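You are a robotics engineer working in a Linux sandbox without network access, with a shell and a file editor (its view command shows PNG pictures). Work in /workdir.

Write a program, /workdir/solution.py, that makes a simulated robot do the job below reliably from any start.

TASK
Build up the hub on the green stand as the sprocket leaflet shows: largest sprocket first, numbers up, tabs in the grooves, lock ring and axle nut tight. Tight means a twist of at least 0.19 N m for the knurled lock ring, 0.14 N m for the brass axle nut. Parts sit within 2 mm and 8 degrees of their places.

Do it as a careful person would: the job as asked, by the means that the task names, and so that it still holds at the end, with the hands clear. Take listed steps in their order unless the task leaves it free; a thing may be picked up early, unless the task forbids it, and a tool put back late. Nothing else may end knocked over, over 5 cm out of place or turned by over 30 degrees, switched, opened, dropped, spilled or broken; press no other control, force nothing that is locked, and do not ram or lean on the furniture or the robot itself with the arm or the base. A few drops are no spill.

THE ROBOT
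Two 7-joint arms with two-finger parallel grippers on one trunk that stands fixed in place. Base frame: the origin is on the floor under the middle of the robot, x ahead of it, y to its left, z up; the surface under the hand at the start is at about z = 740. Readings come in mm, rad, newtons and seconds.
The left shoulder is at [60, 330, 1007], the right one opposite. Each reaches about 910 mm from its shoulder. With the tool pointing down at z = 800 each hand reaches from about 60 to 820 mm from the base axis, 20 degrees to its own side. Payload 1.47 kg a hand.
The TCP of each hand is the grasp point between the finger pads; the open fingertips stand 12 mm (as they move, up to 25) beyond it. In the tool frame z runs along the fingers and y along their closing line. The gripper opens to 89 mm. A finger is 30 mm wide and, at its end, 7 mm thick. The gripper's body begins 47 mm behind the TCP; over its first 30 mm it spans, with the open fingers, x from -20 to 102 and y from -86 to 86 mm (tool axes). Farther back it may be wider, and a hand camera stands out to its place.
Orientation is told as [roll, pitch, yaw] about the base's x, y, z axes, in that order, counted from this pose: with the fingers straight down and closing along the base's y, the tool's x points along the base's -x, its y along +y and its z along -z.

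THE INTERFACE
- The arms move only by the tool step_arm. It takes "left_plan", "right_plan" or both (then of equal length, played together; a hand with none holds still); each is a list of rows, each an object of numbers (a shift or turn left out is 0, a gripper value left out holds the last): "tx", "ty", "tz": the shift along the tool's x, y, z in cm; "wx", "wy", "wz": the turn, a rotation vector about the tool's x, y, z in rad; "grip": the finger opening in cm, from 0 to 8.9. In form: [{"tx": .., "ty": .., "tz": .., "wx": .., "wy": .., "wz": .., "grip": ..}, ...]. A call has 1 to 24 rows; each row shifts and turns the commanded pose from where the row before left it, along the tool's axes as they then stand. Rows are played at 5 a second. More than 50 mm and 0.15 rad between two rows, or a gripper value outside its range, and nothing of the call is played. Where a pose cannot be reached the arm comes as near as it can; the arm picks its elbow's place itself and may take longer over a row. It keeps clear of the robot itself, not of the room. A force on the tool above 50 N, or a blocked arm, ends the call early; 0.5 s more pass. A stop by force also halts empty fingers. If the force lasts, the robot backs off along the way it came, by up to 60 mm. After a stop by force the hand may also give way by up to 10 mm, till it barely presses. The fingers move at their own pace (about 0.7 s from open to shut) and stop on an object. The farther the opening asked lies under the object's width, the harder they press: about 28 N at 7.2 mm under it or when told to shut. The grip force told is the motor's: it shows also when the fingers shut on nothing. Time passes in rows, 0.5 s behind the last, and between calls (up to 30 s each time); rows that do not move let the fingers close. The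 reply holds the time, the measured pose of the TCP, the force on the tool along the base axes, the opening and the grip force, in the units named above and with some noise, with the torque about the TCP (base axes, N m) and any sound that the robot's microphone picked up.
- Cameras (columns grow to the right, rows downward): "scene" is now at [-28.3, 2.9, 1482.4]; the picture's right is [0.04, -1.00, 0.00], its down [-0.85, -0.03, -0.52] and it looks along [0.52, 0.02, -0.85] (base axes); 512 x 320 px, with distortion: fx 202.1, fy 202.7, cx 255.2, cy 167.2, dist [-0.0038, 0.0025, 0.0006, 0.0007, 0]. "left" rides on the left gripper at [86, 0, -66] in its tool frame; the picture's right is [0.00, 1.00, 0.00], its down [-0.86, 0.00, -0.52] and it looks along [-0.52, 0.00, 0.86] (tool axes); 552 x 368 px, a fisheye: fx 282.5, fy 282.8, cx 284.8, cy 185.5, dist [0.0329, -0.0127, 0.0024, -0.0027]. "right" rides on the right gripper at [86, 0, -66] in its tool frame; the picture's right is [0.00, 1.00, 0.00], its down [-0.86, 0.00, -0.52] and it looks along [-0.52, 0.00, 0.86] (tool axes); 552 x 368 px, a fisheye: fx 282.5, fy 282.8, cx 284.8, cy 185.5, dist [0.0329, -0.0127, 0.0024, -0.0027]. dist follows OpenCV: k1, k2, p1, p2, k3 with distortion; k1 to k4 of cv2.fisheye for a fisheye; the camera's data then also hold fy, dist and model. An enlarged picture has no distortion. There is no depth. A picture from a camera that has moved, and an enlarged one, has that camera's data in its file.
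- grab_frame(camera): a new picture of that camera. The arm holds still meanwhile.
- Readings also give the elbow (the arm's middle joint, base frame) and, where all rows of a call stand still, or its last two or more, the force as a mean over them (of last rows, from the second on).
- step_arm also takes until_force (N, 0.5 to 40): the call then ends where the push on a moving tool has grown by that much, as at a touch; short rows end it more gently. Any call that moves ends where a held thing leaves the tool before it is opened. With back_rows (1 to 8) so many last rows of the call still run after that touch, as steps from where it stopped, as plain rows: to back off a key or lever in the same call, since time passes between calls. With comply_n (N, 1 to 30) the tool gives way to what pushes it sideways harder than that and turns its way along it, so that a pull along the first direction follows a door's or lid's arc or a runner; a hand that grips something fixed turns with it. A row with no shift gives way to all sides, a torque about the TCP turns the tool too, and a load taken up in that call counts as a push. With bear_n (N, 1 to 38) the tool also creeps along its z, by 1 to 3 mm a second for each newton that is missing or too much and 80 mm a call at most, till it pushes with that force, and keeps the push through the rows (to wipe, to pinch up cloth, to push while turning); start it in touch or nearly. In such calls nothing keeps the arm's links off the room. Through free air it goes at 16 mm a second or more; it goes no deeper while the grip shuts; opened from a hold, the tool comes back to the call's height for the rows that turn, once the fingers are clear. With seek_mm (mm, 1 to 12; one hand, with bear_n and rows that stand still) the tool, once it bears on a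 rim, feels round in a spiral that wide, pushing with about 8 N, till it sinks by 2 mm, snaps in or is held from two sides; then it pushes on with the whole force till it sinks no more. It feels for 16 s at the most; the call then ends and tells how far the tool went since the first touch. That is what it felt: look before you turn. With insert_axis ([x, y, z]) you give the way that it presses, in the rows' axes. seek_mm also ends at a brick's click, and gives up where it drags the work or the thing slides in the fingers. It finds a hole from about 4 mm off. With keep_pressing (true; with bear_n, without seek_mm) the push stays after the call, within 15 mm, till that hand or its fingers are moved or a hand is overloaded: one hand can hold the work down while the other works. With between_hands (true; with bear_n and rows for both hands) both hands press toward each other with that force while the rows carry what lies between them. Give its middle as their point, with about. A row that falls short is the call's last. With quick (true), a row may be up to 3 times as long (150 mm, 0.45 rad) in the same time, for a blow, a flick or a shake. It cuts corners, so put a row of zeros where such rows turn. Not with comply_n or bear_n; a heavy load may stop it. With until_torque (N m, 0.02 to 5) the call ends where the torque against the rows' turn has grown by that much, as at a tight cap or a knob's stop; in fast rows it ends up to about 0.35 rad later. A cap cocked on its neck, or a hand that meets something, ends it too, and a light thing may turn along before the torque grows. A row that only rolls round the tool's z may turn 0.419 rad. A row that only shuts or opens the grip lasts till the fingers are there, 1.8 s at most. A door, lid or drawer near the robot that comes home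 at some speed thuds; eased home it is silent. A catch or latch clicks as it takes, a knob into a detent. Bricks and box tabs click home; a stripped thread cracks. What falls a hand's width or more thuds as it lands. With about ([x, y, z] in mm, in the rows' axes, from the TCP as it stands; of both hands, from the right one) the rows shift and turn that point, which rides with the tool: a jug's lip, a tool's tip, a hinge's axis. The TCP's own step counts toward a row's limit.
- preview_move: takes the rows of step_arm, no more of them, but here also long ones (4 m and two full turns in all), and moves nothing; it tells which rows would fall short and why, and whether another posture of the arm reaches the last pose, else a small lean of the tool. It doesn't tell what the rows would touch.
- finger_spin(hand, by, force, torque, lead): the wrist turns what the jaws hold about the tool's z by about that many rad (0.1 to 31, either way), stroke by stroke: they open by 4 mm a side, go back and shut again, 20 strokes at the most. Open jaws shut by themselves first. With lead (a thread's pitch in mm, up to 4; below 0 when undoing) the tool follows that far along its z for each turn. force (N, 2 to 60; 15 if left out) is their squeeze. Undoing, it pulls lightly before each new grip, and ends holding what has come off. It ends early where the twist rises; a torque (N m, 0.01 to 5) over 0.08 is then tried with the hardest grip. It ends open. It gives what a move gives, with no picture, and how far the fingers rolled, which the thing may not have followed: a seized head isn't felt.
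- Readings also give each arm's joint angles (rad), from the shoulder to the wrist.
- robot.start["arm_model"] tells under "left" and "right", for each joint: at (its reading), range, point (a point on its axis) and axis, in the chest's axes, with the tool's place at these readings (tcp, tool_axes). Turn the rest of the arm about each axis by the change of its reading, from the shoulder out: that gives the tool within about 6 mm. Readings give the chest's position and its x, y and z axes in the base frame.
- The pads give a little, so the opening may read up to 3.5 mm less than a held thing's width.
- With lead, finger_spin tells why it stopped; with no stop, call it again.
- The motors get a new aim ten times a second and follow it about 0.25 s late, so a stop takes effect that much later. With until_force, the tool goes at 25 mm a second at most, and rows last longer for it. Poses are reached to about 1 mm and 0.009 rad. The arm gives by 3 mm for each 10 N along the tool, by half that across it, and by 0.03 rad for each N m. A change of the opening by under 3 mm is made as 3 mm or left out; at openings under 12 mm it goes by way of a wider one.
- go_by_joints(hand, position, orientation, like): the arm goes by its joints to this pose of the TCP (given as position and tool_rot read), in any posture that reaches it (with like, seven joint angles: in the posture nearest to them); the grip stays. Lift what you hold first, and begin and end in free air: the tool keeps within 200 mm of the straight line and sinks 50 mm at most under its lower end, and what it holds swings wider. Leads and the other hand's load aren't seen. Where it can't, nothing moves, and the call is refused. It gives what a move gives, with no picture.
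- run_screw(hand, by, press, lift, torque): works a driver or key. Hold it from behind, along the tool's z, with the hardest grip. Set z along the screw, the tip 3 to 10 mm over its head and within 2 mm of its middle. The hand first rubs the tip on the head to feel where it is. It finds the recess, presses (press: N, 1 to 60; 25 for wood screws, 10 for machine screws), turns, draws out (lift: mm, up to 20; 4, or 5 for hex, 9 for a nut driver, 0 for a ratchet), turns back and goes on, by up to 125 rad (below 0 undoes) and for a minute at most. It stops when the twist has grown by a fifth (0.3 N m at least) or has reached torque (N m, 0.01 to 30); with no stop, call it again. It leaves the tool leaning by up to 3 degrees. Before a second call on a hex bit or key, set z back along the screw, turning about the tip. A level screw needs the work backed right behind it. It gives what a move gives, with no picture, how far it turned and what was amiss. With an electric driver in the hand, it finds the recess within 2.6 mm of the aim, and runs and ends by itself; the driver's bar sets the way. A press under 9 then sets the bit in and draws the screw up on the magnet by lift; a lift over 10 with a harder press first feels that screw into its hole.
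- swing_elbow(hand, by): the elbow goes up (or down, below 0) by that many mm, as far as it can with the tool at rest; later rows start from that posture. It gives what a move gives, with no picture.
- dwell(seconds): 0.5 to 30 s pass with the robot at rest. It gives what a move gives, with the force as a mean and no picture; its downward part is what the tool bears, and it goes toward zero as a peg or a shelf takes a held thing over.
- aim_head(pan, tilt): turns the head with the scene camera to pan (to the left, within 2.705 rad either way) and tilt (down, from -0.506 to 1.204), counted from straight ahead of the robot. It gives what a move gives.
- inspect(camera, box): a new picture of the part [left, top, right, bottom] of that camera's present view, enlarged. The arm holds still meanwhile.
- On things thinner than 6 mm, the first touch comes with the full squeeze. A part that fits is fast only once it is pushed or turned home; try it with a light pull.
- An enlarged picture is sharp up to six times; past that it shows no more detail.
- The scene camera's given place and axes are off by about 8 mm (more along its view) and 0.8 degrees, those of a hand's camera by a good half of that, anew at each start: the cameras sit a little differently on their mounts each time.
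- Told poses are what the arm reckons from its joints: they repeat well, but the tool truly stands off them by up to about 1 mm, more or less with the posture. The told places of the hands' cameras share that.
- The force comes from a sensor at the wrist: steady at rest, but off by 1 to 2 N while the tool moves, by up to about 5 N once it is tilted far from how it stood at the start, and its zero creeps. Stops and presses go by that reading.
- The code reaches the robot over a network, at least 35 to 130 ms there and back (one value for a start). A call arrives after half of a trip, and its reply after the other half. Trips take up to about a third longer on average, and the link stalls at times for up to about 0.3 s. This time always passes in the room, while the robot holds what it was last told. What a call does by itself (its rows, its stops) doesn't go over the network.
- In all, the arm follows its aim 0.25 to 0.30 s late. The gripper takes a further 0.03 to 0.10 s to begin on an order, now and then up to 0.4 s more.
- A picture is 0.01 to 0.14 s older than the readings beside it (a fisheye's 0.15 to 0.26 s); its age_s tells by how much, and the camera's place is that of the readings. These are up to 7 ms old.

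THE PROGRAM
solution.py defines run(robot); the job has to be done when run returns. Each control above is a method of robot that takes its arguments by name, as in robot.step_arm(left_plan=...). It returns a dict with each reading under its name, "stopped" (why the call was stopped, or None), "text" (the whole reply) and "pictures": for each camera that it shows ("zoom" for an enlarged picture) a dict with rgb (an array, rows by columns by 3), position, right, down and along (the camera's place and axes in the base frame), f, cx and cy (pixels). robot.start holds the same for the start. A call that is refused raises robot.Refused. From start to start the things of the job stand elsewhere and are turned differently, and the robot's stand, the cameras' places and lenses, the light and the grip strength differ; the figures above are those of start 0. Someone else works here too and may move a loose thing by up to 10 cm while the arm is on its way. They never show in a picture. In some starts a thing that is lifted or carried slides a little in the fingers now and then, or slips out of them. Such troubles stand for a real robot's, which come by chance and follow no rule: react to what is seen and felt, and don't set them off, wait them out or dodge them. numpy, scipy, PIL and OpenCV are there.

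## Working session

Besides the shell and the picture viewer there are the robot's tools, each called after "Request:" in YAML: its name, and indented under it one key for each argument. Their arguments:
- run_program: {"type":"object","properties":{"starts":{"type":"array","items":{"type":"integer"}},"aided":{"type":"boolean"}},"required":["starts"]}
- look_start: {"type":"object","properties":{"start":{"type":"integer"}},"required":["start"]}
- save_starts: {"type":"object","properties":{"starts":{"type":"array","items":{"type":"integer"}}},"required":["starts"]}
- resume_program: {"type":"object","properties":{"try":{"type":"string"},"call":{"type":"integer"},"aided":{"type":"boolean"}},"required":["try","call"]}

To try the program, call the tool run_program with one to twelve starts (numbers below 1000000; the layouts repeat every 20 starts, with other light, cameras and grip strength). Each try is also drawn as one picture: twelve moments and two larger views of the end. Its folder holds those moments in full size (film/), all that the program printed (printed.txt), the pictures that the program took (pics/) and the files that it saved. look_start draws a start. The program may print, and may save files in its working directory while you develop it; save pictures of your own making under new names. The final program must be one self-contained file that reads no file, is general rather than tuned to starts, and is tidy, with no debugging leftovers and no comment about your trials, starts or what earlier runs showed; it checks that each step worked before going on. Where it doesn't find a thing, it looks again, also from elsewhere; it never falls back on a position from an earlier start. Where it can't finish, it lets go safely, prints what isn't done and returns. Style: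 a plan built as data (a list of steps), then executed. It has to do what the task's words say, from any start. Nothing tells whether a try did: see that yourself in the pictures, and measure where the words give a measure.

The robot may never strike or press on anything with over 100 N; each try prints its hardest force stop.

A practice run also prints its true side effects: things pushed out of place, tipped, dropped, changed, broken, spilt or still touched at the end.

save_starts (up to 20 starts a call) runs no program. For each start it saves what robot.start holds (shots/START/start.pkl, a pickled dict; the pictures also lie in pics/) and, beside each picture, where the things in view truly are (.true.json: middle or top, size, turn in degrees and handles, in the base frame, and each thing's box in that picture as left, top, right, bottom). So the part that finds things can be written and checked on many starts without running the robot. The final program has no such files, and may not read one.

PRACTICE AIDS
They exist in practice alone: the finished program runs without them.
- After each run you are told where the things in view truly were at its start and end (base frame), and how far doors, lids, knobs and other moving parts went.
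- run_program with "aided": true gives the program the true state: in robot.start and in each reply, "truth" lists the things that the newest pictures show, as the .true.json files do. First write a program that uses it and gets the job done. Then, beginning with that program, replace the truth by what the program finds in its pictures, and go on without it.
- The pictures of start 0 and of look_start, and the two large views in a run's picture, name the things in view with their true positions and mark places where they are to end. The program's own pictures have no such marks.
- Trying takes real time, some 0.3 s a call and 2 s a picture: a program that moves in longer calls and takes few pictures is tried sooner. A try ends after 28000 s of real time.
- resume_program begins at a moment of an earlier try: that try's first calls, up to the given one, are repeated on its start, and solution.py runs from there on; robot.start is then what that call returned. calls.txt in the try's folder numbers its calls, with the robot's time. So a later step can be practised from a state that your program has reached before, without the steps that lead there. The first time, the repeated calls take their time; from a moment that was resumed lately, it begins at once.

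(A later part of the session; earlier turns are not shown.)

```bash
cd /workdir && cat src/g_job.py; cat dev/hooks.py dev/mk.sh dev/venv.py; cat /tmp/v.py
```

```text
# ---------------------------------------------------------------- the job

HOVER, CLOSE = 65.0, 25.0   # how far back from a grasp the hand takes its two looks


@dataclass
class Hold:
    arm: Arm
    kind: Kind
    grasp: Grasp
    part: Pose      # in the tool frame
    origin: Pose    # where the part was taken from
    hub: Pose       # as this arm reckons it
    yaw: float = 0  # the part's turn on the hub


class Job:
    def __init__(self, robot, plan):
        self.link, self.plan, self.done = Link(robot), plan, 0
        self.head = Head(self.link)
        self.arms = [Arm(self.link, "left"), Arm(self.link, "right")]
        self.hub, self.hubs, self.head_error = None, {}, np.zeros(3)
        self.sightings, self.pegs, self.hold, self.working = [], [], None, None

    # ---- getting about

    def safe_height(self, tool):
        """The tool's height at which the hand, and what it holds, pass over the axle."""
        return self.hub.p[2] + AXLE_TOP + 14 - (hand_points(18) @ tool.R[2]).min()

    def travel(self, arm, goal, opening=None):
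        """Up, across and down to the goal, with the other arm out of the way."""
        if self.working not in (None, arm):
            self.park()
        self.working = arm
        way = [goal.at_height(max(goal.p[2], arm.aim.p[2])), goal]
        if np.linalg.norm((goal.p - arm.aim.p)[:2]) > 30 or np.linalg.norm(rotvec(goal.R @ arm.aim.R.T)) > 0.3:
            height = max(self.safe_height(arm.aim), self.safe_height(goal))
            way = [pose.at_height(max(height, pose.p[2])) for pose in (arm.aim, goal)] + [goal]
        arm.move(*way, opening=opening)

    def park(self):
        if self.working:
            self.travel(self.working, self.working.parking)
        self.working = None

    # ---- the hub

    def locate_stand(self):
        for aim in (None, (0.0, 1.0), (0.5, 0.95), (-0.5, 0.95), (0.0, 0.7)):
            if aim:
                self.head.aim(*aim)
            stand = find_stand(self.head.look())
            if stand is not None:
                return stand
        raise Trouble("the green stand is not to be seen")

    def measure_hub(self, arm):
        """Measures the hub as this arm reckons places, from another side if need be."""
        shape = hub_shape()
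        for heading in (1.57, 2.4, 3.14):
            axes, pose = tool_axes(arm.side * heading), self.hub
            if not self.hubs:
                self.travel(arm, Pose(pose.p + 110 * UP, axes))
                pose, support = find_hub(arm.look(pose([0, 0, -15]), 80), pose)
                if support < 0.5:
                    continue
            self.travel(arm, Pose(pose.p + 70 * UP, axes))
            view = arm.look(pose([0, 0, -10]), 45)
            pose, support = refine([(view, shape)], search(view, shape, pose, 4), [3, 3, 3, 0, 0, 0.05])
            if support > 0.5:
                self.hub = self.hubs[arm] = pose
                return
        raise Trouble("the hub is not seen clearly")

    def prepare(self):
        for arm in self.arms:
            arm.unfold()
        stand = self.locate_stand()
        self.hub = level(stand - STAND_TOP * UP)
        tiles = self.head_tiles()
        for arm in self.arms:
            self.travel(arm, Pose(self.hub.p + [-60, arm.side * 60, 130], tool_axes(arm.side * math.pi / 2)))
            arm.calibrate()
            self.measure_hub(arm)
        self.head_error = (stand - self.hub.p) * [1, 1, 0]
        self.survey(tiles, self.view_behind(self.arms[1]))

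    def stack(self, count):
        """The first parts of the plan in their places, as tubes in the hub's frame."""
        return [(0, step.kind.radius, step.seat, step.top) for step in self.plan[:count]]

    def bulk(self, count):
        """The stand and the hub with so many parts on, as tubes in the hub's frame."""
        return [(0, 60, BOARD, STAND_TOP), (0, 29, STAND_TOP, SHOULDER)] + HUB_COLUMNS + self.stack(count)

    # ---- finding parts

    def head_tiles(self):
        corners = [[(x + i * 260, y + j * 350, BOARD) for i in (0, 1) for j in (0, 1)] for x in (-250, -10) for y in (-500, -170, 160)]
        views = [self.head.look(self.hub(tile) + self.head_error) for tile in corners]
        return [view for view in views if view]

    def view_behind(self, arm):
        """A view of the board behind the stand, which the hub hides from the head."""
        away = np.append(self.hub.p[:2], 0) / np.linalg.norm(self.hub.p[:2])
        self.travel(arm, Pose(self.hub.p + 60 * away + 80 * UP, tool_axes(math.pi + math.atan2(away[1], away[0]), 0.25)), opening=89)
        return arm.look(self.hub([0, 0, BOARD]) + 95 * away, 110)

    def survey(self, tiles, behind):
        kinds = [step.kind for step in self.plan[self.done:]]
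        plane = self.hub * Pose([0, 0, BOARD + 13])
        for view in tiles:
            view.camera = view.camera + -self.head_error
        for view in tiles + [behind]:
            for _, radius, low, high in self.bulk(self.done)[1:]:
                view.hide(self.hub(np.vstack([arc(radius, z, spacing=4)[0] for z in (low, high)])))
        self.sightings = spot_parts(Map(tiles, plane, (240, 490), 0.7), kinds)
        self.sightings += spot_parts(Map([behind], plane * Pose([90, 0, 0]), 110, 0.5), kinds)
        for sighting in self.sightings:
            if self.hub.inv(sighting.pose.p)[0] > BOARD_HIGH[0] + 6:
                sighting.score *= 0.6
        self.sightings.sort(key=lambda s: -s.score)

    def look_again(self):
        self.park()
        self.survey(self.head_tiles(), self.view_behind(self.arms[1]))

    def likeliest(self, kind):
        """The sighting to go for. Like parts are taken from left to right."""
        seen = [s for s in self.sightings if s.kind is kind]
        clear = [s for s in seen if s.score > 0.8 * seen[0].score and s.score > 0.6]
        return max(clear, key=lambda s: s.pose.p[1]) if clear and kind is SPACER else next(iter(seen), None)

    def forget(self, sighting):
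        self.sightings = [s for s in self.sightings
                          if s.kind is not sighting.kind or np.linalg.norm((s.pose.p - sighting.pose.p)[:2]) > s.kind.radius]

    # ---- choosing a grasp

    def loose_things(self):
        """The parts still on the board and the empty pegs, as columns."""
        return self.pegs + [(*s.pose.p[:2], s.kind.radius, 0, s.pose.p[2]) for s in self.sightings
                            if s.score > 0.45 or s is self.likeliest(s.kind)]

    def room(self, points, spare, built):
        """How far the points keep from the hub with so many parts on, from the loose things but the
        one at `spare`, and from the leaflet and clutter that slope up behind the board."""
        x, y, z = self.hub.p
        columns = [(x, y, radius, z + low, z + high) for _, radius, low, high in self.bulk(built)]
        columns += [column for column in self.loose_things() if math.dist(column[:2], spare[:2]) > column[2]]
        ahead, _, up = self.hub.inv(points).T
        return min(clearance(points, columns), (0.7 * (BOARD_HIGH[0] + up - BOARD - ahead)).min())

    def ground_clearance(self, points):
        """How far the points keep from the board and the table."""
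        points = self.hub.inv(points)
        beside = np.maximum(BOARD_LOW - points[:, :2], points[:, :2] - BOARD_HIGH).max(1)
        return min(np.maximum(beside, points[:, 2] - BOARD).min(), points[:, 2].min() - TABLE)

    @staticmethod
    def way_in(tool, grasp, distance):
        return tool + distance * (-tool.R[:, 2] if grasp.lean else UP)

    def swept(self, tool, grasp):
        """Points that the hand passes on its way to the grasp."""
        way = [self.way_in(tool, grasp, distance) for distance in np.linspace(0, HOVER, 6)]
        hand = hand_points(grasp.opening)
        return np.vstack([pose(hand) for pose in way + [way[-1] + rise * UP for rise in (20, 40, 60)]])

    def choose_grasp(self, kind, pose, built, stay=1):
        """The arm and grasp that leave the most room and are the most natural, and that room."""
        options = []
        for grasp in tumbled_grasps(pose) if kind is SLEEVE and pose.tilt > 0.2 else kind.grasps:
            tool = pose * grasp.tool
            sight = np.linspace(tool(CAMERA_MOUNT.p), pose.p + 25 * UP, 15)
            room = min(self.room(np.vstack([self.swept(tool, grasp), sight]), pose.p, built), 12)
            ground = min(self.ground_clearance(tool(hand_points(grasp.opening))), 2)
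            natural = 2.2 if tool.R[2, 0] > 0.7 else math.pi / 2
            for arm in self.arms:
                cost = 2 * abs(arm.side * arm.heading(tool) - natural) + 0.03 * max(0.0, -arm.side * pose.p[1])
                cost += 8 * grasp.lean + 0.3 * abs(grasp.tool.inv.p[0]) + stay * (arm is not self.working)
                options.append((room + 6 * ground - cost, arm, grasp, room))
        for _, arm, grasp, room in sorted(options, key=lambda option: -option[0]):
            if all(arm.reaches(self.way_in(pose * grasp.tool, grasp, distance)) for distance in (0, 100)):
                return arm, grasp, room
        raise Trouble(f"the {kind.name} is out of reach")

    # ---- picking

    def first_look(self, view, kind, guess):
        """The pose of a part that stands on its peg, or on the board or the table, or leans somewhere."""
        tops = [BOARD + kind.perch, BOARD + kind.height, TABLE + kind.height]
        guesses = [along_sight(view, level(guess.p), self.hub.p[2] + top - guess.p[2]) for top in tops]
        pose, support = best_of(fit_part(view, kind, start, 20) for start in guesses)
        if support < 0.6:
            tilts = (0.3, 0.55, 0.8, math.pi / 2) if kind is SLEEVE else (0.15, 0.3)
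            pose, support = best_of([(pose, support)] + [fit_part(view, kind, start, 20, tilt) for tilt in tilts for start in guesses[::2]])
        note("look", kind.name, pose.p, pose.yaw, pose.tilt, support)
        if support < 0.4:
            raise Trouble(f"the {kind.name} is not where it was seen")
        return pose

    @staticmethod
    def second_look(far, near, kind, pose):
        """The part's pose from both looks, which together tell its height."""
        pairs, tilt = [(far, kind.shape), (near, kind.shape)], 0.1 if pose.tilt > 0.06 else 0.01
        pose, both = best_of(refine(pairs, along_sight(far, pose, rise), leeway(kind, 3, 2, tilt)) for rise in range(-9, 10, 3))
        pose, support = refine(pairs[1:], pose, leeway(kind, 1, 0.01, 0.002))
        note("again", pose.p, pose.yaw, pose.tilt, both, support)
        if support < 0.35:
            raise Trouble(f"the {kind.name} is no longer where it was")
        return pose if pose.tilt > 0.06 else level(pose.p, pose.yaw)

    def pick(self, kind):
        sighting = self.likeliest(kind)
        if sighting is None:
            raise Trouble(f"the {kind.name} is not to be seen")
        pose = sighting.pose
        self.forget(sighting)
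        arm, grasp, _ = self.choose_grasp(kind, pose, self.done)
        self.travel(arm, self.way_in(pose * grasp.tool, grasp, HOVER), opening=min(89, grasp.opening + 20))
        far = arm.look(pose.p, kind.radius + 22)
        pose = self.first_look(far, kind, pose)
        arm, grasp, room = self.choose_grasp(kind, pose, self.done, stay=10)
        note("grasp", arm.name, arm.heading(pose * grasp.tool), grasp.lean, grasp.tool.inv.p, room)
        self.travel(arm, self.way_in(pose * grasp.tool, grasp, HOVER), opening=grasp.opening)
        arm.move(self.way_in(pose * grasp.tool, grasp, CLOSE))
        pose = self.second_look(far, arm.look(pose.p, kind.radius + 9), kind, pose)
        self.take(arm, kind, grasp, pose)

    def take(self, arm, kind, grasp, pose):
        tool = pose * grasp.tool
        arm.move(self.way_in(tool, grasp, 14))
        if arm.feel(tool, 3):
            arm.move(arm.aim.at_height(arm.pose.p[2] + 0.4 + fingertip(grasp.width) - fingertip(grasp.opening)))
        if abs(arm.grip(grasp.width - 8) - grasp.width + 0.5) > 2.5:
            raise Trouble(f"the fingers did not close on the {kind.name} as they should")
        self.hold = Hold(arm, kind, grasp, arm.pose.inv * pose, pose, self.hubs[arm])
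        if pose.p[2] > self.hub.p[2] + BOARD + kind.perch - 3:
            self.pegs.append((*pose.p[:2], min(kind.radius, 24), 0, pose.p[2]))
        if self.feel(arm.aim + 10 * UP, 12):
            raise Trouble(f"the {kind.name} does not come free")
        arm.move(self.way_in(arm.aim, grasp, HOVER - 10))

    def gripping(self):
        return abs(self.hold.arm.opening - self.hold.grasp.width) < 4

    def feel(self, goal, force, step=2.0):
        """A guarded move with a part in the fingers."""
        touched = self.hold.arm.feel(goal, force, step)
        if not self.gripping():
            raise Trouble(f"the {self.hold.kind.name} slipped out")
        return touched

    def let_go(self):
        arm, grasp = self.hold.arm, self.hold.grasp
        self.hold = None
        arm.grip(grasp.opening)
        arm.move(arm.aim + 45 * UP, step=20)

    # ---- setting aside

    def free_spot(self):
        """The tool's pose that has the held part, as it is turned now, on a free piece of the board."""
        hold, arm, things = self.hold, self.hold.arm, self.loose_things()
        lying = arm.aim * hold.part
        foot = lying([0, 0, -hold.kind.height]) - hold.kind.radius * math.sin(lying.tilt) * UP
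        spots = [self.hub([x, y, BOARD]) for x in np.arange(BOARD_LOW[0] + 35, BOARD_HIGH[0] - 60, 15)
                 for y in range(-300, 301, 15) if 180 < math.hypot(x, y) < 300]
        spots.sort(key=lambda spot: 0.02 * np.linalg.norm(spot - foot) - min(clearance(spot[None], things), hold.kind.radius + 25))
        for spot in spots:
            tool = arm.aim + (spot - foot)
            if self.room(self.swept(tool, hold.grasp), [0, 0], self.done) > 6 and arm.reaches(tool):
                return tool
        raise Trouble(f"there is no free place for the {hold.kind.name}")

    def put_down(self, tool):
        hold, arm = self.hold, self.hold.arm
        self.travel(arm, tool + 12 * UP)
        self.feel(tool + -2 * UP, 3, step=1.5)
        self.sightings.insert(0, Sighting(hold.kind, arm.pose * hold.part, 1.0))
        self.let_go()

    def clear_sleeve(self):
        """Moves the sleeve away if the sprockets would overhang it."""
        sighting = self.likeliest(SLEEVE)
        if sighting and self.choose_grasp(SLEEVE, sighting.pose, len(self.plan))[2] < 12:
            self.pick(SLEEVE)
            self.put_down(self.free_spot())

    # ---- fitting

    def over_hub(self, height, shift=(0, 0)):
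        """The tool's pose that has the held part on the hub's axis, its underside at this height."""
        hold = self.hold
        return hold.hub * level([*shift, height + hold.kind.height], hold.yaw) * hold.part.inv

    def underside(self):
        """Where the middle of the held part's underside is, in the hub's frame."""
        hold = self.hold
        return (hold.hub.inv * hold.arm.pose * hold.part)([0, 0, -hold.kind.height])

    def choose_turn(self):
        """Turns the part as little as its tabs and the arm's reach allow."""
        hold, arm = self.hold, self.hold.arm
        if hold.kind is SLEEVE and hold.part.inv(CAMERA_MOUNT.p)[2] < -SLEEVE.height / 2:
            hold.part = hold.part * Pose([0, 0, -SLEEVE.height], turn(x=math.pi))
        yaws = [(hold.hub.inv * hold.origin).yaw]
        if hold.kind.keyed:
            yaws = [yaws[0] - wrap(yaws[0], 2 * math.pi / 3)]
        hold.yaw = 0.0
        natural = arm.side * math.pi / 2 - arm.heading(self.over_hub(0))
        others = sorted(spins(3 if hold.kind.keyed else hold.kind.corners or 24), key=lambda yaw: abs(wrap(yaw - natural)))
        for hold.yaw in others if hold.kind is SLEEVE else yaws + others:
            if all(arm.reaches(self.over_hub(height)) for height in (SHOULDER / 2, AXLE_TOP + 40)):
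                return
        raise Trouble(f"the hub is out of reach with the {hold.kind.name}")

    def align(self):
        """Looks how the part lies in the fingers, and where the hub's top is in the same picture."""
        hold, arm, kind = self.hold, self.hold.arm, self.hold.kind
        expected, height = arm.pose * hold.part, self.underside()[2]
        view = arm.look(expected([0, 0, -8 * (kind.radius < 15)]), max(kind.radius + 8, 28))
        shape = unhidden(kind.shape, HUB_COLUMNS, hold.hub.inv * expected)
        pose, support = refine([(view, shape)], expected, leeway(kind, 2, 0.05 if kind is SLEEVE else 1, 0.03))
        if support < 0.55:
            pose, support = best_of([(pose, support)] + [
                refine([(view, shape)], search(view, shape, expected * Pose([0, 0, rise]), 10, self.slides(expected)), leeway(kind, 3, 3, 0.1))
                for rise in (0, -3, -6, 3)])
        change = arm.pose.inv * pose
        note("held", change.p - hold.part.p, rotvec(change.R @ hold.part.R.T) * 57.3, support)
        if support < 0.35:
            raise Trouble(f"the {kind.name} is not seen in the fingers")
        hold.part = arm.pose.inv * pose
        cover = (kind.bore - 0.5, kind.radius + 1, height, height + kind.height)
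        top = unhidden(hub_top_shape, HUB_COLUMNS + self.stack(self.done) + [cover])
        hub, support = refine([(view, top)], search(view, top, hold.hub, 2), [1, 1, 0.02, 0, 0, 0], (4, 3, 2, 2))
        note("hub", hub.p - self.hubs[arm].p, support)
        if support > 0.45:
            hold.hub = hub

    def slides(self, pose):
        """How a part at this pose may have swung about the closing line of the fingers."""
        axis = pose.R.T @ self.hold.arm.pose.R[:, 1]
        return [Pose(R=turn(*angle * axis)) for angle in np.arange(-0.4, 0.41, 0.05)]

    def offer(self, step):
        """Brings the held part to just above its shaft and lines it up."""
        arm = self.hold.arm
        self.choose_turn()
        self.travel(arm, self.over_hub(AXLE_TOP + 6))
        self.align()
        arm.move(self.over_hub(AXLE_TOP + 6))
        if step.mouth < AXLE_TOP:
            if self.feel(self.over_hub(THREAD_TOP + 3), 4, step=5):
                raise Trouble(f"the {step.kind.name} met the axle")
            arm.move(arm.aim)
            self.align()
            arm.move(self.over_hub(THREAD_TOP + 3))

    def enter(self, step):
        """Brings the held part down over its shaft, pecking round the mouth if it does not go on."""
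        arm = self.hold.arm
        self.offer(step)
        facing = arm.heading(arm.aim) - self.hold.hub.yaw
        pecks = [(0, 0)] + [polar(radius, facing + angle)[:2] for radius in (0.7, 1.4) for angle in np.radians([0, 180, 60, 240, 120, 300])]
        for shift in pecks:
            if any(shift):
                here = self.underside()
                arm.move(self.over_hub(here[2] + 2, here[:2]), self.over_hub(here[2] + 2, shift))
            touched = self.feel(self.over_hub(max(step.seat - 1, step.mouth - 7), shift), 4, step=1.5)
            note("peck", np.array(shift), touched, self.underside())
            if self.underside()[2] < max(step.mouth - 2.0, step.seat + 0.7):
                return shift
        raise Trouble(f"the {step.kind.name} does not go onto the hub")

    def slide_on(self, step):
        shift = self.enter(step)
        lowest = (self.hold.hub.inv * self.hold.arm.pose)(hand_points(self.hold.grasp.width))[:, 2].min()
        if step.seat < step.mouth - 6:
            self.feel(self.over_hub(step.seat - 1, shift), 4, step=2)
        note("down", self.underside(), step.seat)
        self.let_go()

    def screw_on(self, step):
        self.enter(step)
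        arm, start = self.hold.arm, self.hold.arm.pose.p[2]
        turned = 0.0
        for _ in range(5):
            reply = self.link("finger_spin", hand=arm.name, by=31, torque=step.torque, lead=1.0)
            turned += reply["fingers rolled"]
            arm.unwind()
            note("spun", turned / 6.283, self.underside())
            if reply["stopped"]:
                break
            arm.move(arm.aim.at_height(start - turned / (2 * math.pi)))
        self.let_go()

    def check(self, step, hub):
        arm, kind = self.working, step.kind
        view = arm.look(hub([0, 0, step.top]), kind.radius + 8)
        shape = unhidden(kind.shape, HUB_COLUMNS, Pose([0, 0, step.top]))
        fits = []
        for rise in (0, 1.5, 3, 5, 8):
            start = search(view, shape, hub * Pose([0, 0, step.top + rise]), 0.8, yawed(spins(3)) if kind.keyed else outline_turns(kind, 10))
            fits.append(refine([(view, shape)], start, leeway(kind, 0.02, 2, 0.02), (5, 3, 2, 2)))
        pose, support = best_of(fits)
        free, support2 = refine([(view, shape)], pose, leeway(kind, 2, 2, 0.02), (3, 2, 2))
        note("seat", kind.name, (hub.inv * pose).p[2] - step.top, pose.tilt * 57.3, (hub.inv * pose).yaw * 57.3, support, "free", (hub.inv * free).p - [0, 0, step.top], free.tilt * 57.3, support2)

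    def recover(self):
        if self.hold and self.gripping():
            self.put_down(self.hold.origin * self.hold.part.inv)
            return
        self.hold = None
        arm = self.working
        arm.grip(min(89, arm.opening + 14))
        arm.move(arm.aim + 45 * UP, step=20)
        self.look_again()

    def carry_out(self):
        self.prepare()
        try:
            self.clear_sleeve()
        except Trouble as trouble:
            note("TROUBLE", trouble)
            self.recover()
        while self.done < len(self.plan):
            step = self.plan[self.done]
            note("=====", self.done, step.kind.name)
            for attempt in range(3):
                try:
                    self.pick(step.kind)
                    hold = self.hold
                    (self.screw_on if step.torque else self.slide_on)(step)
                    self.check(step, hold.hub)
                    break
                except Trouble as trouble:
                    note("TROUBLE", trouble)
                    self.recover()
            else:
                print("gave up at", step.kind.name)
                break
            self.done += 1
        self.park()


def run(robot):
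    Job(robot, build_plan()).carry_out()


# ======== dev hooks
import builtins, pickle, time as _time
np.set_printoptions(suppress=True, precision=2, linewidth=200)
_LOG = open('log.txt', 'a')
def log(*a): builtins.print(*a, file=_LOG, flush=True)
_N = [0, 0]
_call = Link.__call__
def _logged(self, control, **a):
    _N[0] += 1
    try: r = _call(self, control, **a)
    except Trouble as e: log('#', _N[0], control, 'REFUSED', e); raise
    h = a.get('hand') or ('left' if 'left_plan' in a else 'right' if 'right_plan' in a else None)
    if h:
        extra = {k: v for k, v in a.items() if k not in ('hand', 'left_plan', 'right_plan', 'like', 'position', 'orientation')}
        log(f"#{_N[0]} t={r['time']} {control[:4]} {h[0]} n={len(a.get(h+'_plan', []))} {extra or ''} p{r[h+'_position']} r{r[h+'_tool_rot']} F{r[h+'_wrist_force']} T{r[h+'_torque']} w={r[h+'_grip_width']} gf={r[h+'_finger_force']} q7={r[h+'_joint angles'][6]} {(r['stopped'] or '')[:110]} {r.get('sound', '')}")
        if control == 'finger_spin': log('   ', {k: v for k, v in r.items() if not k.startswith(('left', 'right', 'chest', 'head', 'text', 'pictures', 'truth'))})
    return r
Link.__call__ = _logged
_vinit = View.__init__
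def _vsave(self, picture, camera):
    _vinit(self, picture, camera); self.n = _N[0]
View.__init__ = _vsave
def dump(name, view, **more):
    ok, buf = cv2.imencode('.png', view.rgb)
    pickle.dump(dict(png=buf, f=view.f, cx=view.centre[0], cy=view.centre[1], cam=(view.camera.p, view.camera.R), **more), open(name + '.pkl', 'wb'))
_look = Arm.look
def _looked(self, point, radius):
    v = _look(self, point, radius); dump(f'v{_N[0]:03d}', v, tool=(self.pose.p, self.pose.R), w=self.opening, P=np.array(point), arm=self.name); return v
Arm.look = _looked
_hlook = Head.look
def _hlooked(self, points=None):
    v = _hlook(self, points)
    if v is not None: dump(f'h{_N[0]:03d}', v)
    return v
Head.look = _hlooked
def note(*a): log('   *', *[np.round(x, 2) if isinstance(x, (float, np.floating, np.ndarray)) else x for x in a])
_survey = Job.survey
def _surveyed(self, *a):
    _survey(self, *a); note('hub', self.hub.p, self.hub.yaw, 'head error', self.head_error, [(h.p, round(h.yaw, 3)) for h in self.hubs.values()])
    for k in dict.fromkeys(s.kind for s in self.sightings): note(k.name, *[f'{s.score:.2f}{(s.pose.p - self.hub.p)[:2].round()}' for s in self.sightings if s.kind is k])
Job.survey = _surveyed
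cd /workdir; cat src/[a-z]_*.py dev/hooks.py $@ > solution.py; python3 -m py_compile solution.py
import pickle,glob,sys,time,os
for _f in sorted(glob.glob('/workdir/src/[a-z]_*.py')): exec(open(_f).read())
np.set_printoptions(suppress=True, precision=2, linewidth=200)
def note(*a): print('   *', *[np.round(x, 2) if isinstance(x, (float, np.floating, np.ndarray)) else x for x in a])
def ld(s,n,run='019'): return pickle.load(open(f'/workdir/runs/{run}_start{s}/{n}.pkl','rb'))
def draw(view,shape,pose,col=(255,0,255),scale=1,im=None):
    if im is None: im=cv2.resize(view.rgb,None,fx=scale,fy=scale,interpolation=cv2.INTER_CUBIC).copy()
    P,T=shape(pose.inv(view.camera.p)); uv=view.pixels(pose(P)); uv=uv[view.shows(uv)]
    for u,v in (uv+.5)*scale-.5: im[int(round(v)),int(round(u))]=col; im[int(round(v))-1,int(round(u))]=col
    return im
def show(ims,cols,out='/tmp/a.png',size=None):
    if size: ims=[cv2.resize(i,(size,int(size*i.shape[0]/i.shape[1])),interpolation=cv2.INTER_AREA) for i in ims]
    h=max(i.shape[0] for i in ims); w=max(i.shape[1] for i in ims); W=np.zeros((h*((len(ims)+cols-1)//cols),w*cols,3),np.uint8)
    for k,i in enumerate(ims): W[k//cols*h:k//cols*h+i.shape[0],k%cols*w:k%cols*w+i.shape[1]]=i
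    cv2.imwrite(out,W[...,::-1])
STARTS=[0,1,4,5,6,8,10,12]
def mounts(): return {k:Pose(*v) for k,v in pickle.load(open('/tmp/mounts.pkl','rb')).items()}
def hv(s,n,run='019'):
    z=ld(s,n,run); return hand_view(z,Pose(*z['tcp']),MOUNTS[s,n.split('_')[0]],z['w']),z
def lv(path):
    z=pickle.load(open(path,'rb')); z['rgb']=cv2.imdecode(z['png'],1)
    if 'tool' in z:
        T=Pose(*z['tool']); v=hand_view(z,T,T.inv*Pose(*z['cam']),z['w']); v.tool=T
    else: v=View(z,Pose(*z['cam']))
    v.z=z; return v
class FakeRobot:
    Refused=KeyError
    def __init__(s,n=0): s.start=pickle.load(open(f'/workdir/shots/{n}/start.pkl','rb'))
exec(open('/workdir/dev/venv.py').read())
for s in (0,1,4,6,10,11,13,16,2,3,5,7,8,9,12,15,17,18,19):
    d=glob.glob(f'runs/02[45]_start{s}')[0]; fs=[f for f in sorted(glob.glob(d+'/v*.pkl')) if int(f[-7:-4])>=38]
    J=Job(FakeRobot(s),build_plan()); w=lv(sorted(glob.glob(d+'/v*.pkl'))[1]); tr=np.round((w.tool.p[:2]-[35,10])/50)*50+[35,10]; J.hub=level([*tr,875.3]); J.hubs={a:J.hub for a in J.arms}
    v=lv(fs[0]); t0=time.time(); p=J.first_look(v,SLEEVE,level(v.z['P']))
    if len(fs)>1: p=J.second_look(v,lv(fs[1]),SLEEVE,p)
    for built in (19,0):
        a,g,room=J.choose_grasp(SLEEVE,p,built); T=p*g.tool
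        print(s,built,(p.p-J.hub.p).round(),a.name,round(a.heading(T),2),g.lean,g.tool.inv.p.round(),'room',round(room,1),'ground',round(J.ground_clearance(T(hand_points(g.opening))),1),round(time.time()-t0,1))
        if room>=12: break
    J.hold=Hold(a,SLEEVE,g,g.tool.inv,p,J.hub); J.choose_turn(); T=J.over_hub(10); print('    at hub',round(a.heading(T),2),'pitch',round(math.asin(T.R[2,0]),2),a.posture_for(T)[0].round(2))
```

```bash
cd /workdir && sh dev/mk.sh && tail -3 solution.py && ls runs | tail -5
```

```text
    _survey(self, *a); note('hub', self.hub.p, self.hub.yaw, 'head error', self.head_error, [(h.p, round(h.yaw, 3)) for h in self.hubs.values()])
    for k in dict.fromkeys(s.kind for s in self.sightings): note(k.name, *[f'{s.score:.2f}{(s.pose.p - self.hub.p)[:2].round()}' for s in self.sightings if s.kind is k])
Job.survey = _surveyed
025_start15
025_start16
025_start17
025_start18
025_start19
```

Request:
run_program:
  starts: [0,1,2,3]
  aided: true

```text
start 0: the program ran to its end; ended at 501 s after 314 calls; force stops 0; side effects: none; picture: runs/026_start0/film.png
truly, at the start (base frame, mm): spoke guard middle [518.0, 270.0, 762.0], turned -90.0 degrees; twenty-eight-tooth sprocket middle [522.0, 120.0, 762.0], turned -90.0 degrees; spacer ring middle [302.0, 181.0, 760.0], turned -90.0 degrees; twenty-four-tooth sprocket middle [525.0, -340.0, 762.0], turned -90.0 degrees; spacer ring middle [308.0, 111.0, 760.0], turned -90.0 degrees; twenty-one-tooth sprocket middle [360.0, 265.0, 762.0], turned -90.0 degrees; spacer ring middle [308.0, 41.0, 760.0], turned -90.0 degrees; nineteen-tooth sprocket middle [535.0, -210.0, 762.0], turned -90.0 degrees; spacer ring middle [308.0, -123.0, 760.0], turned -90.0 degrees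; seventeen-tooth sprocket middle [395.0, 139.0, 762.0], turned -90.0 degrees; spacer ring middle [315.0, -191.0, 760.0], turned -90.0 degrees; fifteen-tooth sprocket middle [435.0, -191.0, 762.0], turned -90.0 degrees; spacer ring middle [318.0, -259.0, 760.0], turned -90.0 degrees; thirteen-tooth sprocket middle [312.0, -41.0, 762.0], turned -90.0 degrees; spacer ring middle [330.0, -327.0, 760.0], turned -90.0 degrees; twelve-tooth sprocket middle [418.0, -286.0, 762.0], turned -90.0 degrees
truly, at the end (base frame, mm): spoke guard middle [435.0, -40.0, 838.0], turned -90.0 degrees; twenty-eight-tooth sprocket middle [435.0, -40.0, 840.0], turned -89.0 degrees; spacer ring middle [435.0, -41.0, 842.0], turned -90.0 degrees; twenty-four-tooth sprocket middle [435.0, -39.0, 845.0], turned -90.0 degrees; spacer ring middle [435.0, -41.0, 847.0], turned -90.0 degrees; twenty-one-tooth sprocket middle [435.0, -39.0, 850.0], turned -90.0 degrees; spacer ring middle [435.0, -40.0, 852.0], turned -88.0 degrees; nineteen-tooth sprocket middle [435.0, -40.0, 855.0], turned -90.0 degrees; spacer ring middle [435.0, -41.0, 857.0], turned -90.0 degrees; seventeen-tooth sprocket middle [404.0, 137.0, 762.0], turned -92.0 degrees; spacer ring middle [315.0, -191.0, 760.0], turned -90.0 degrees; fifteen-tooth sprocket middle [435.0, -191.0, 762.0], turned -90.0 degrees; spacer ring middle [318.0, -259.0, 760.0], turned -90.0 degrees; thirteen-tooth sprocket middle [312.0, -41.0, 762.0], turned -90.0 degrees; spacer ring middle [330.0, -327.0, 760.0], turned -90.0 degrees; twelve-tooth sprocket middle [418.0, -286.0, 762.0], turned -90.0 degrees
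gave up at 17-tooth sprocket

start 1: the program ran to its end; ended at 220 s after 137 calls; force stops 0; side effects: none; picture: runs/026_start1/film.png
truly, at the start (base frame, mm): spoke guard middle [468.0, 370.0, 762.0], turned -90.0 degrees; twenty-eight-tooth sprocket middle [472.0, 220.0, 762.0], turned -90.0 degrees; spacer ring middle [252.0, 281.0, 760.0], turned -90.0 degrees; twenty-four-tooth sprocket middle [475.0, -240.0, 762.0], turned -90.0 degrees; spacer ring middle [258.0, 211.0, 760.0], turned -90.0 degrees; twenty-one-tooth sprocket middle [310.0, 365.0, 762.0], turned -90.0 degrees; spacer ring middle [258.0, 141.0, 760.0], turned -90.0 degrees; nineteen-tooth sprocket middle [485.0, -110.0, 762.0], turned -90.0 degrees; spacer ring middle [258.0, -23.0, 760.0], turned -90.0 degrees; seventeen-tooth sprocket middle [345.0, 239.0, 762.0], turned -90.0 degrees; spacer ring middle [265.0, -91.0, 760.0], turned -90.0 degrees; fifteen-tooth sprocket middle [385.0, -91.0, 762.0], turned -90.0 degrees; spacer ring middle [268.0, -159.0, 760.0], turned -90.0 degrees; thirteen-tooth sprocket middle [262.0, 59.0, 762.0], turned -90.0 degrees; spacer ring middle [280.0, -227.0, 760.0], turned -90.0 degrees; twelve-tooth sprocket middle [368.0, -186.0, 762.0], turned -90.0 degrees
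truly, at the end (base frame, mm): spoke guard middle [385.0, 60.0, 838.0], turned -90.0 degrees; twenty-eight-tooth sprocket middle [385.0, 60.0, 840.0], turned -90.0 degrees; spacer ring middle [252.0, 281.0, 760.0], turned -90.0 degrees; twenty-four-tooth sprocket middle [475.0, -240.0, 762.0], turned -90.0 degrees; spacer ring middle [258.0, 211.0, 760.0], turned -90.0 degrees; twenty-one-tooth sprocket middle [310.0, 365.0, 762.0], turned -90.0 degrees; spacer ring middle [258.0, 141.0, 760.0], turned -90.0 degrees; nineteen-tooth sprocket middle [485.0, -110.0, 762.0], turned -90.0 degrees; spacer ring middle [258.0, -23.0, 760.0], turned -90.0 degrees; seventeen-tooth sprocket middle [345.0, 239.0, 762.0], turned -90.0 degrees; spacer ring middle [265.0, -91.0, 760.0], turned -90.0 degrees; fifteen-tooth sprocket middle [385.0, -91.0, 762.0], turned -90.0 degrees; spacer ring middle [268.0, -159.0, 760.0], turned -90.0 degrees; thirteen-tooth sprocket middle [262.0, 59.0, 762.0], turned -90.0 degrees; spacer ring middle [280.0, -227.0, 760.0], turned -90.0 degrees; twelve-tooth sprocket middle [368.0, -186.0, 762.0], turned -90.0 degrees
gave up at spacer ring

start 2: the program ran to its end; ended at 925 s after 612 calls; force stops 0; side effects: none; picture: runs/026_start2/film.png
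truly, at the start (base frame, mm): spoke guard middle [518.0, 320.0, 762.0], turned -90.0 degrees; twenty-eight-tooth sprocket middle [522.0, 170.0, 762.0], turned -90.0 degrees; spacer ring middle [302.0, 231.0, 760.0], turned -90.0 degrees; twenty-four-tooth sprocket middle [525.0, -290.0, 762.0], turned -90.0 degrees; spacer ring middle [308.0, 161.0, 760.0], turned -90.0 degrees; twenty-one-tooth sprocket middle [360.0, 315.0, 762.0], turned -90.0 degrees; spacer ring middle [308.0, 91.0, 760.0], turned -90.0 degrees; nineteen-tooth sprocket middle [535.0, -160.0, 762.0], turned -90.0 degrees; spacer ring middle [308.0, -73.0, 760.0], turned -90.0 degrees; seventeen-tooth sprocket middle [395.0, 189.0, 762.0], turned -90.0 degrees; spacer ring middle [315.0, -141.0, 760.0], turned -90.0 degrees; fifteen-tooth sprocket middle [435.0, -141.0, 762.0], turned -90.0 degrees; spacer ring middle [318.0, -209.0, 760.0], turned -90.0 degrees; thirteen-tooth sprocket middle [312.0, 9.0, 762.0], turned -90.0 degrees; spacer ring middle [330.0, -277.0, 760.0], turned -90.0 degrees; twelve-tooth sprocket middle [418.0, -236.0, 762.0], turned -90.0 degrees
truly, at the end (base frame, mm): spoke guard middle [435.0, 10.0, 838.0], turned -90.0 degrees; twenty-eight-tooth sprocket middle [435.0, 10.0, 840.0], turned -90.0 degrees; spacer ring middle [435.0, 10.0, 842.0], turned -90.0 degrees; twenty-four-tooth sprocket middle [435.0, 10.0, 845.0], turned -90.0 degrees; spacer ring middle [435.0, 10.0, 847.0], turned -90.0 degrees; twenty-one-tooth sprocket middle [435.0, 10.0, 850.0], turned -89.0 degrees; spacer ring middle [435.0, 10.0, 852.0], turned -87.0 degrees; nineteen-tooth sprocket middle [435.0, 10.0, 855.0], turned -89.0 degrees; spacer ring middle [435.0, 10.0, 857.0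], turned -84.0 degrees; seventeen-tooth sprocket middle [435.0, 9.0, 859.0], turned -91.0 degrees; spacer ring middle [435.0, 10.0, 862.0], turned -89.0 degrees; fifteen-tooth sprocket middle [435.0, 10.0, 864.0], turned -90.0 degrees; spacer ring middle [435.0, 10.0, 867.0], turned -85.0 degrees; thirteen-tooth sprocket middle [435.0, 9.0, 869.0], turned -89.0 degrees; spacer ring middle [435.0, 9.0, 871.0], turned -89.0 degrees; twelve-tooth sprocket middle [426.0, -246.0, 761.0], turned -95.0 degrees
gave up at 12-tooth sprocket

start 3: the program ran to its end; ended at 917 s after 551 calls; force stops 0; side effects: none; picture: runs/026_start3/film.png
truly, at the start (base frame, mm): spoke guard middle [568.0, 270.0, 762.0], turned -90.0 degrees; twenty-eight-tooth sprocket middle [572.0, 120.0, 762.0], turned -90.0 degrees; spacer ring middle [352.0, 181.0, 760.0], turned -90.0 degrees; twenty-four-tooth sprocket middle [575.0, -340.0, 762.0], turned -90.0 degrees; spacer ring middle [358.0, 111.0, 760.0], turned -90.0 degrees; twenty-one-tooth sprocket middle [410.0, 265.0, 762.0], turned -90.0 degrees; spacer ring middle [358.0, 41.0, 760.0], turned -90.0 degrees; nineteen-tooth sprocket middle [585.0, -210.0, 762.0], turned -90.0 degrees; spacer ring middle [358.0, -123.0, 760.0], turned -90.0 degrees; seventeen-tooth sprocket middle [445.0, 139.0, 762.0], turned -90.0 degrees; spacer ring middle [365.0, -190.0, 760.0], turned -90.0 degrees; fifteen-tooth sprocket middle [485.0, -191.0, 762.0], turned -90.0 degrees; spacer ring middle [368.0, -258.0, 760.0], turned -90.0 degrees; thirteen-tooth sprocket middle [362.0, -41.0, 762.0], turned -90.0 degrees; spacer ring middle [380.0, -326.0, 760.0], turned -90.0 degrees; twelve-tooth sprocket middle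 [468.0, -286.0, 762.0], turned -90.0 degrees
truly, at the end (base frame, mm): spoke guard middle [485.0, -40.0, 838.0], turned -90.0 degrees; twenty-eight-tooth sprocket middle [486.0, -40.0, 840.0], turned -90.0 degrees; spacer ring middle [486.0, -40.0, 842.0], turned -90.0 degrees; twenty-four-tooth sprocket middle [486.0, -40.0, 845.0], turned -92.0 degrees; spacer ring middle [485.0, -41.0, 847.0], turned -90.0 degrees; twenty-one-tooth sprocket middle [486.0, -40.0, 850.0], turned -90.0 degrees; spacer ring middle [363.0, 37.0, 759.0], turned -93.0 degrees; nineteen-tooth sprocket middle [486.0, -40.0, 855.0], turned -90.0 degrees; spacer ring middle [485.0, -41.0, 852.0], turned -89.0 degrees; seventeen-tooth sprocket middle [452.0, 138.0, 763.0], turned -81.0 degrees; spacer ring middle [485.0, -41.0, 857.0], turned -80.0 degrees; fifteen-tooth sprocket middle [485.0, -191.0, 762.0], turned -90.0 degrees; spacer ring middle [368.0, -258.0, 760.0], turned -90.0 degrees; thirteen-tooth sprocket middle [362.0, -41.0, 762.0], turned -90.0 degrees; spacer ring middle [380.0, -326.0, 760.0], turned -90.0 degrees; twelve-tooth sprocket middle [468.0, -286.0, 762.0], turned -90.0 degrees
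gave up at 17-tooth sprocket
```

```bash
cd /workdir; grep '\*' runs/026_start0/log.txt | cut -c1-170
```

```text
   * hub [435.3  -39.78 875.32] 0.0 head error [-4.3  -1.22 -0.  ] [(array([434.47, -40.18, 875.7 ]), 0.003), (array([435.3 , -39.78, 875.32]), 0.003)]
   * spacer ring 0.90[-108. -297.] 0.89[-138.  228.] 0.89[-131.   84.] 0.88[-123. -156.] 0.88[-131.  156.] 0.86[-120. -227.] 0.84[-131.  -86.]
   * 13-tooth sprocket 0.83[-127.   -1.] 0.44[ -15. -256.] 0.31[-124. -157.] 0.30[-107. -297.]
   * 15-tooth sprocket 0.81[   1. -157.] 0.40[-131.    0.] 0.28[ -18. -250.] 0.27[-139.  229.]
   * lock ring 0.71[ -26. -353.]
   * 12-tooth sprocket 0.66[ -16. -255.] 0.29[-130.   84.] 0.29[-122. -156.] 0.29[-125.   -2.]
   * 19-tooth sprocket 0.65[ 105. -177.] 0.26[-45. 185.]
   * axle nut 0.65[-112. -368.] 0.47[-59. 102.] 0.41[-121. -357.] 0.23[ 217. -189.] 0.18[178.  45.]
   * 17-tooth sprocket 0.63[-40. 185.] 0.35[   5. -157.] 0.33[-127.   -2.] 0.30[ -17. -256.]
   * 21-tooth sprocket 0.55[-77. 315.] 0.28[ 108. -179.]
   * sleeve 0.45[-192.   81.] 0.20[194. 303.] 0.15[200. 248.] 0.15[192. 277.]
   * spoke guard 0.44[ 85. 321.]
   * 24-tooth sprocket 0.44[  95. -312.]
   * 28-tooth sprocket 0.36[ 90. 165.]
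   * ===== 0 spoke guard
   * look spoke guard [517.58 270.34 763.48] 0.0 0.01 0.88
   * grasp left 2.62 0.0 [-10.05  -0.    16.7 ] 12
   * again [517.34 270.34 763.31] -0.0 0.0 0.84 0.85
   * held [-0.04  0.45  0.51] [-0.22 -0.25 -0.06] 0.83
   * hub [ 0.67  0.63 -0.  ] 0.94
   * held [-0.05 -0.   -0.03] [-0.01  0.05 -0.01] 0.86
   * hub [ 0.58  0.76 -0.  ] 0.95
   * peck [0 0] False [-0.07 -0.2  -7.17]
   * down [  0.13  -0.4  -38.67] -37.6
   * seat spoke guard -0.77 0.1 -0.31 0.85 free [ 0.07 -0.45 -0.75] 0.22 0.86
   * ===== 1 28-tooth sprocket
   * look 28-tooth sprocket [521.81 120.78 762.98] -0.0 0.01 0.9
   * grasp left 2.09 0.0 [-10.05  -0.    18.06] 12
   * again [521.82 120.77 762.89] -0.0 0.01 0.89 0.87
   * held [ 0.07  0.59 -0.02] [-0.39 -0.26  0.05] 0.84
   * hub [ 0.4  0.5 -0. ] 0.96
   * held [-0.03  0.   -0.04] [0.01 0.09 0.  ] 0.85
   * hub [ 0.56  0.72 -0.  ] 0.96
   * peck [0 0] False [ 0.04 -0.05 -7.1 ]
   * down [ -0.06  -0.25 -31.5 ] -35.6
   * seat 28-tooth sprocket -1.03 0.39 0.34 0.81 free [-0.52  0.04 -1.04] 0.52 0.81
   * ===== 2 spacer ring
   * look spacer ring [301.84 182.3  762.02] -0.0 0.0 0.89
   * grasp left 1.57 0.0 [ 0.    0.   19.47] 12
   * again [302.03 182.06 762.69] 0.0 0.01 0.78 0.86
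   * held [-0.32  0.07  0.76] [-0.23  0.01  0.  ] 0.88
   * hub [ 0.25 -0.27 -0.  ] 0.82
   * held [ 0.02 -0.   -0.03] [-0.1   0.01 -0.  ] 0.81
   * hub [ 0.43 -0.71 -0.  ] 0.74
   * peck [0 0] False [ 0.19  1.13 -6.84]
   * down [  0.13   0.79 -32.44] -33.6
   * seat spacer ring 0.14 0.8 0.01 0.74 free [-0.03  0.83 -0.9 ] 0.2 0.9
   * ===== 3 24-tooth sprocket
   * look 24-tooth sprocket [ 525.11 -340.26  762.2 ] 0.0 0.0 0.89
   * grasp right -2.09 0.0 [-10.05  -0.    18.06] 12
   * again [ 524.96 -339.89  762.33] 0.0 0.01 0.78 0.86
   * held [-0.48  0.91  0.06] [ 0.1  -0.05  0.28] 0.86
   * hub [-0.32 -0.19 -0.  ] 0.95
   * held [-0.03 -0.    0.02] [0.02 0.42 0.03] 0.81
   * hub [-0.5  0.  -0. ] 0.96
   * peck [0 0] False [ 0.38  0.28 -6.22]
   * down [  0.7    0.02 -30.11] -30.6
   * seat 24-tooth sprocket -1.23 1.8 0.0 0.58 free [ 0.72  0.23 -1.68] 0.53 0.66
   * ===== 4 spacer ring
   * look spacer ring [307.79 112.63 761.92] -0.0 0.0 0.9
   * grasp left 1.57 0.0 [ 0.    0.   19.47] 12
   * again [307.81 113.09 760.68] -0.0 0.02 0.74 0.71
   * held [ 0.7   0.08 -1.13] [-0.13 -0.11  0.  ] 0.89
   * hub [ 0.16 -0.26 -0.  ] 0.81
   * held [ 0.03 -0.05 -0.02] [-0.07  0.09  0.  ] 0.83
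   * hub [ 0.22 -1.09 -0.  ] 0.7
   * peck [0 0] True [ 0.17  0.72 -1.97]
   * peck [0.  0.7] False [ 0.38  1.22 -7.27]
   * down [  0.28   1.12 -27.37] -28.6
   * seat spacer ring -0.29 0.44 0.0 0.84 free [-0.02  0.85 -0.7 ] 0.08 0.89
   * ===== 5 21-tooth sprocket
   * look 21-tooth sprocket [359.73 265.23 763.22] 0.0 0.0 0.82
   * grasp left 1.57 0.0 [-24.     0.     9.96] 12
   * again [359.95 265.05 763.76] 0.0 0.01 0.75 0.81
   * held [-0.46  0.24  0.78] [-0.24  0.26  0.03] 0.87
   * hub [ 1.16 -1.29  0.  ] 0.4
   * held [ 0.01 -0.    0.02] [0.03 0.15 0.02] 0.86
   * hub [ 0.06 -1.59 -0.  ] 0.81
   * peck [0 0] True [ 1.12  0.39 -0.78]
   * peck [0.  0.7] True [ 0.52  0.57 -0.33]
   * peck [-0.  -0.7] True [ 0.72 -0.83 -0.83]
   * peck [-0.61  0.35] True [-0.58 -0.4   0.02]
   * peck [ 0.61 -0.35] False [ 0.6  -0.51 -7.18]
   * down [  0.32  -0.71 -26.38] -25.6
   * seat 21-tooth sprocket 1.55 1.18 0.08 0.5 free [ 0.46  2.36 -1.  ] 0.26 0.81
   * ===== 6 spacer ring
   * look spacer ring [307.86  42.31 762.29] -0.0 0.01 0.88
   * grasp left 1.57 0.0 [ 0.    0.   19.47] 12
   * again [307.93  42.61 761.64] -0.0 0.0 0.82 0.89
   * held [ 0.57  0.28 -0.05] [-0.2  -0.12  0.  ] 0.85
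   * hub [ 0.03 -0.85 -0.  ] 0.8
   * held [ 0.01 -0.02  0.01] [-0.08  0.06 -0.  ] 0.81
   * hub [ 0.14 -0.87 -0.  ] 0.72
   * peck [0 0] True [ 0.21  0.55 -4.92]
   * down [ 0.31  0.25 -5.22] -23.6
   * seat spacer ring 4.63 0.04 0.0 0.23 free [-0.65  0.57  4.71] 0.03 0.22
   * ===== 7 19-tooth sprocket
   * look 19-tooth sprocket [ 534.8  -210.51  762.91] 0.0 0.0 0.81
   * grasp right -1.65 0.0 [ 0.    0.21 10.96] 12
   * again [ 535.18 -210.26  763.11] 0.0 0.01 0.75 0.88
   * held [-0.26  0.37  0.39] [-0.8   0.1  -0.13] 0.88
   * hub [0.05 0.15 0.  ] 0.89
   * held [-0.    0.01  0.02] [0.02 0.01 0.01] 0.88
   * hub [ 0.03  0.62 -0.  ] 0.76
   * peck [0 0] True [0.77 0.3  7.57]
   * peck [-0.06 -0.7 ] True [ 1.04 -0.1   1.07]
   * peck [0.06 0.7 ] True [0.67 0.19 2.77]
   * peck [ 0.57 -0.4 ] True [ 1.04  0.07 -0.03]
   * peck [-0.57  0.4 ] True [ 0.76  0.07 -0.43]
   * peck [0.63 0.3 ] True [ 0.84  0.49 -0.43]
   * peck [-0.63 -0.3 ] True [ 0.07 -0.11 -0.43]
   * peck [-0.12 -1.39] False [-0.07 -1.21 -7.13]
   * down [ -0.07  -1.31 -21.63] -20.6
   * seat 19-tooth sprocket -0.14 0.93 0.14 0.7 free [ 0.03 -1.31 -0.98] 0.17 0.83
   * ===== 8 spacer ring
   * look spacer ring [ 308.24 -122.76  761.3 ] 0.0 0.01 0.75
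   * grasp right -1.57 0.0 [ 0.    0.   19.47] 12
   * again [ 308.13 -122.88  761.17] 0.0 0.0 0.71 0.74
   * held [ 0.54  0.61 -0.15] [-0.13  0.14 -0.  ] 0.9
   * hub [-0.04 -0.06  0.  ] 0.88
   * held [-0.03  0.    0.05] [0.01 0.01 0.  ] 0.82
   * hub [-0.21  0.55 -0.  ] 0.71
   * peck [0 0] True [ 0.87  0.35 -0.25]
   * peck [-0.01 -0.7 ] True [ 0.46 -0.75 -2.05]
   * down [ 0.46 -0.75 -2.55] -18.6
   * seat spacer ring 3.61 0.36 0.0 0.53 free [0.31 0.05 3.07] 0.89 0.55
   * ===== 9 17-tooth sprocket
   * look 17-tooth sprocket [395.03 140.63 763.7 ] 0.0 0.0 0.81
   * grasp left 1.48 0.0 [-0.    0.24 13.55] 12
   * again [394.21 140.69 763.64] 0.0 0.0 0.56 0.87
   * TROUBLE the fingers did not close on the 17-tooth sprocket as they should
   * hub [435.3  -39.78 875.32] 0.0 head error [-4.3  -1.22 -0.  ] [(array([434.47, -40.18, 875.7 ]), 0.003), (array([435.3 , -39.78, 875.32]), 0.003)]
   * spacer ring 0.89[-108. -297.] 0.88[-123. -156.] 0.86[-120. -226.]
   * 13-tooth sprocket 0.83[-127.   -1.] 0.45[ -15. -256.] 0.31[-124. -155.] 0.29[-107. -296.]
   * 15-tooth sprocket 0.79[   1. -157.] 0.39[-131.    0.] 0.29[ -18. -250.] 0.26[-125. -155.]
   * lock ring 0.71[ -25. -353.] 0.26[  93. -311.] 0.25[ 88. 165.]
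   * 12-tooth sprocket 0.66[ -16. -255.] 0.29[-125.   -2.] 0.29[-122. -156.] 0.27[-108. -299.]
   * axle nut 0.65[-111. -368.] 0.45[-59. 102.] 0.41[-121. -357.] 0.23[ 216. -188.] 0.18[177.  45.]
   * 17-tooth sprocket 0.48[-36. 185.] 0.34[  -4. -154.] 0.32[-126.   -1.] 0.30[ -16. -255.]
   * sleeve 0.45[-192.   81.] 0.25[ -42. -248.] 0.20[194. 303.] 0.15[200. 250.]
   * look 17-tooth sprocket [399.2  140.14 764.51] 0.03 0.11 0.85
   * grasp left 1.32 0.0 [ 0.   -0.24 13.55] 12
   * again [399.07 140.2  764.33] 0.03 0.11 0.83 0.86
   * TROUBLE the fingers did not close on the 17-tooth sprocket as they should
   * hub [435.3  -39.78 875.32] 0.0 head error [-4.3  -1.22 -0.  ] [(array([434.47, -40.18, 875.7 ]), 0.003), (array([435.3 , -39.78, 875.32]), 0.003)]
   * spacer ring 0.89[-108. -297.] 0.88[-123. -156.] 0.86[-120. -227.]
   * 13-tooth sprocket 0.84[-127.   -1.] 0.45[ -15. -256.] 0.30[-125. -157.] 0.29[-107. -297.]
   * 15-tooth sprocket 0.79[   1. -157.] 0.39[-131.    0.] 0.33[-32. 183.] 0.28[ -18. -250.]
   * lock ring 0.70[ -26. -353.] 0.26[  93. -311.] 0.25[ 88. 165.]
   * 12-tooth sprocket 0.66[ -16. -255.] 0.29[-122. -156.] 0.29[-125.   -2.] 0.27[-107. -296.]
   * axle nut 0.64[-111. -368.] 0.45[-59. 102.] 0.41[-122. -357.] 0.23[ 217. -189.] 0.18[174.  47.]
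   * sleeve 0.44[-192.   81.] 0.20[194. 303.] 0.16[200. 250.]
   * 17-tooth sprocket 0.34[   5. -157.] 0.32[-127.   -2.] 0.30[ -17. -256.]
   * look 17-tooth sprocket [ 427.23 -197.85  745.  ] -0.92 0.13 0.37
   * TROUBLE the 17-tooth sprocket is not where it was seen
   * hub [435.3  -39.78 875.32] 0.0 head error [-4.3  -1.22 -0.  ] [(array([434.47, -40.18, 875.7 ]), 0.003), (array([435.3 , -39.78, 875.32]), 0.003)]
   * spacer ring 0.89[-108. -297.] 0.88[-123. -156.] 0.87[-120. -226.]
   * 13-tooth sprocket 0.83[-127.   -1.] 0.44[ -15. -256.] 0.30[-124. -157.] 0.29[-108. -299.]
   * 15-tooth sprocket 0.79[   1. -157.] 0.39[-131.    0.] 0.33[-32. 184.] 0.28[ -18. -250.]
   * lock ring 0.72[ -25. -353.] 0.25[  93. -311.]
   * 12-tooth sprocket 0.66[ -16. -255.] 0.29[-125.   -2.] 0.29[-122. -156.] 0.27[-108. -299.]
   * axle nut 0.65[-111. -368.] 0.46[-59. 102.] 0.41[-121. -356.] 0.24[ 216. -186.] 0.18[175.  48.]
   * sleeve 0.44[-192.   81.] 0.19[194. 303.] 0.15[200. 249.]
   * 17-tooth sprocket 0.35[   5. -157.] 0.32[-126.   -1.] 0.31[ -17. -256.]
```

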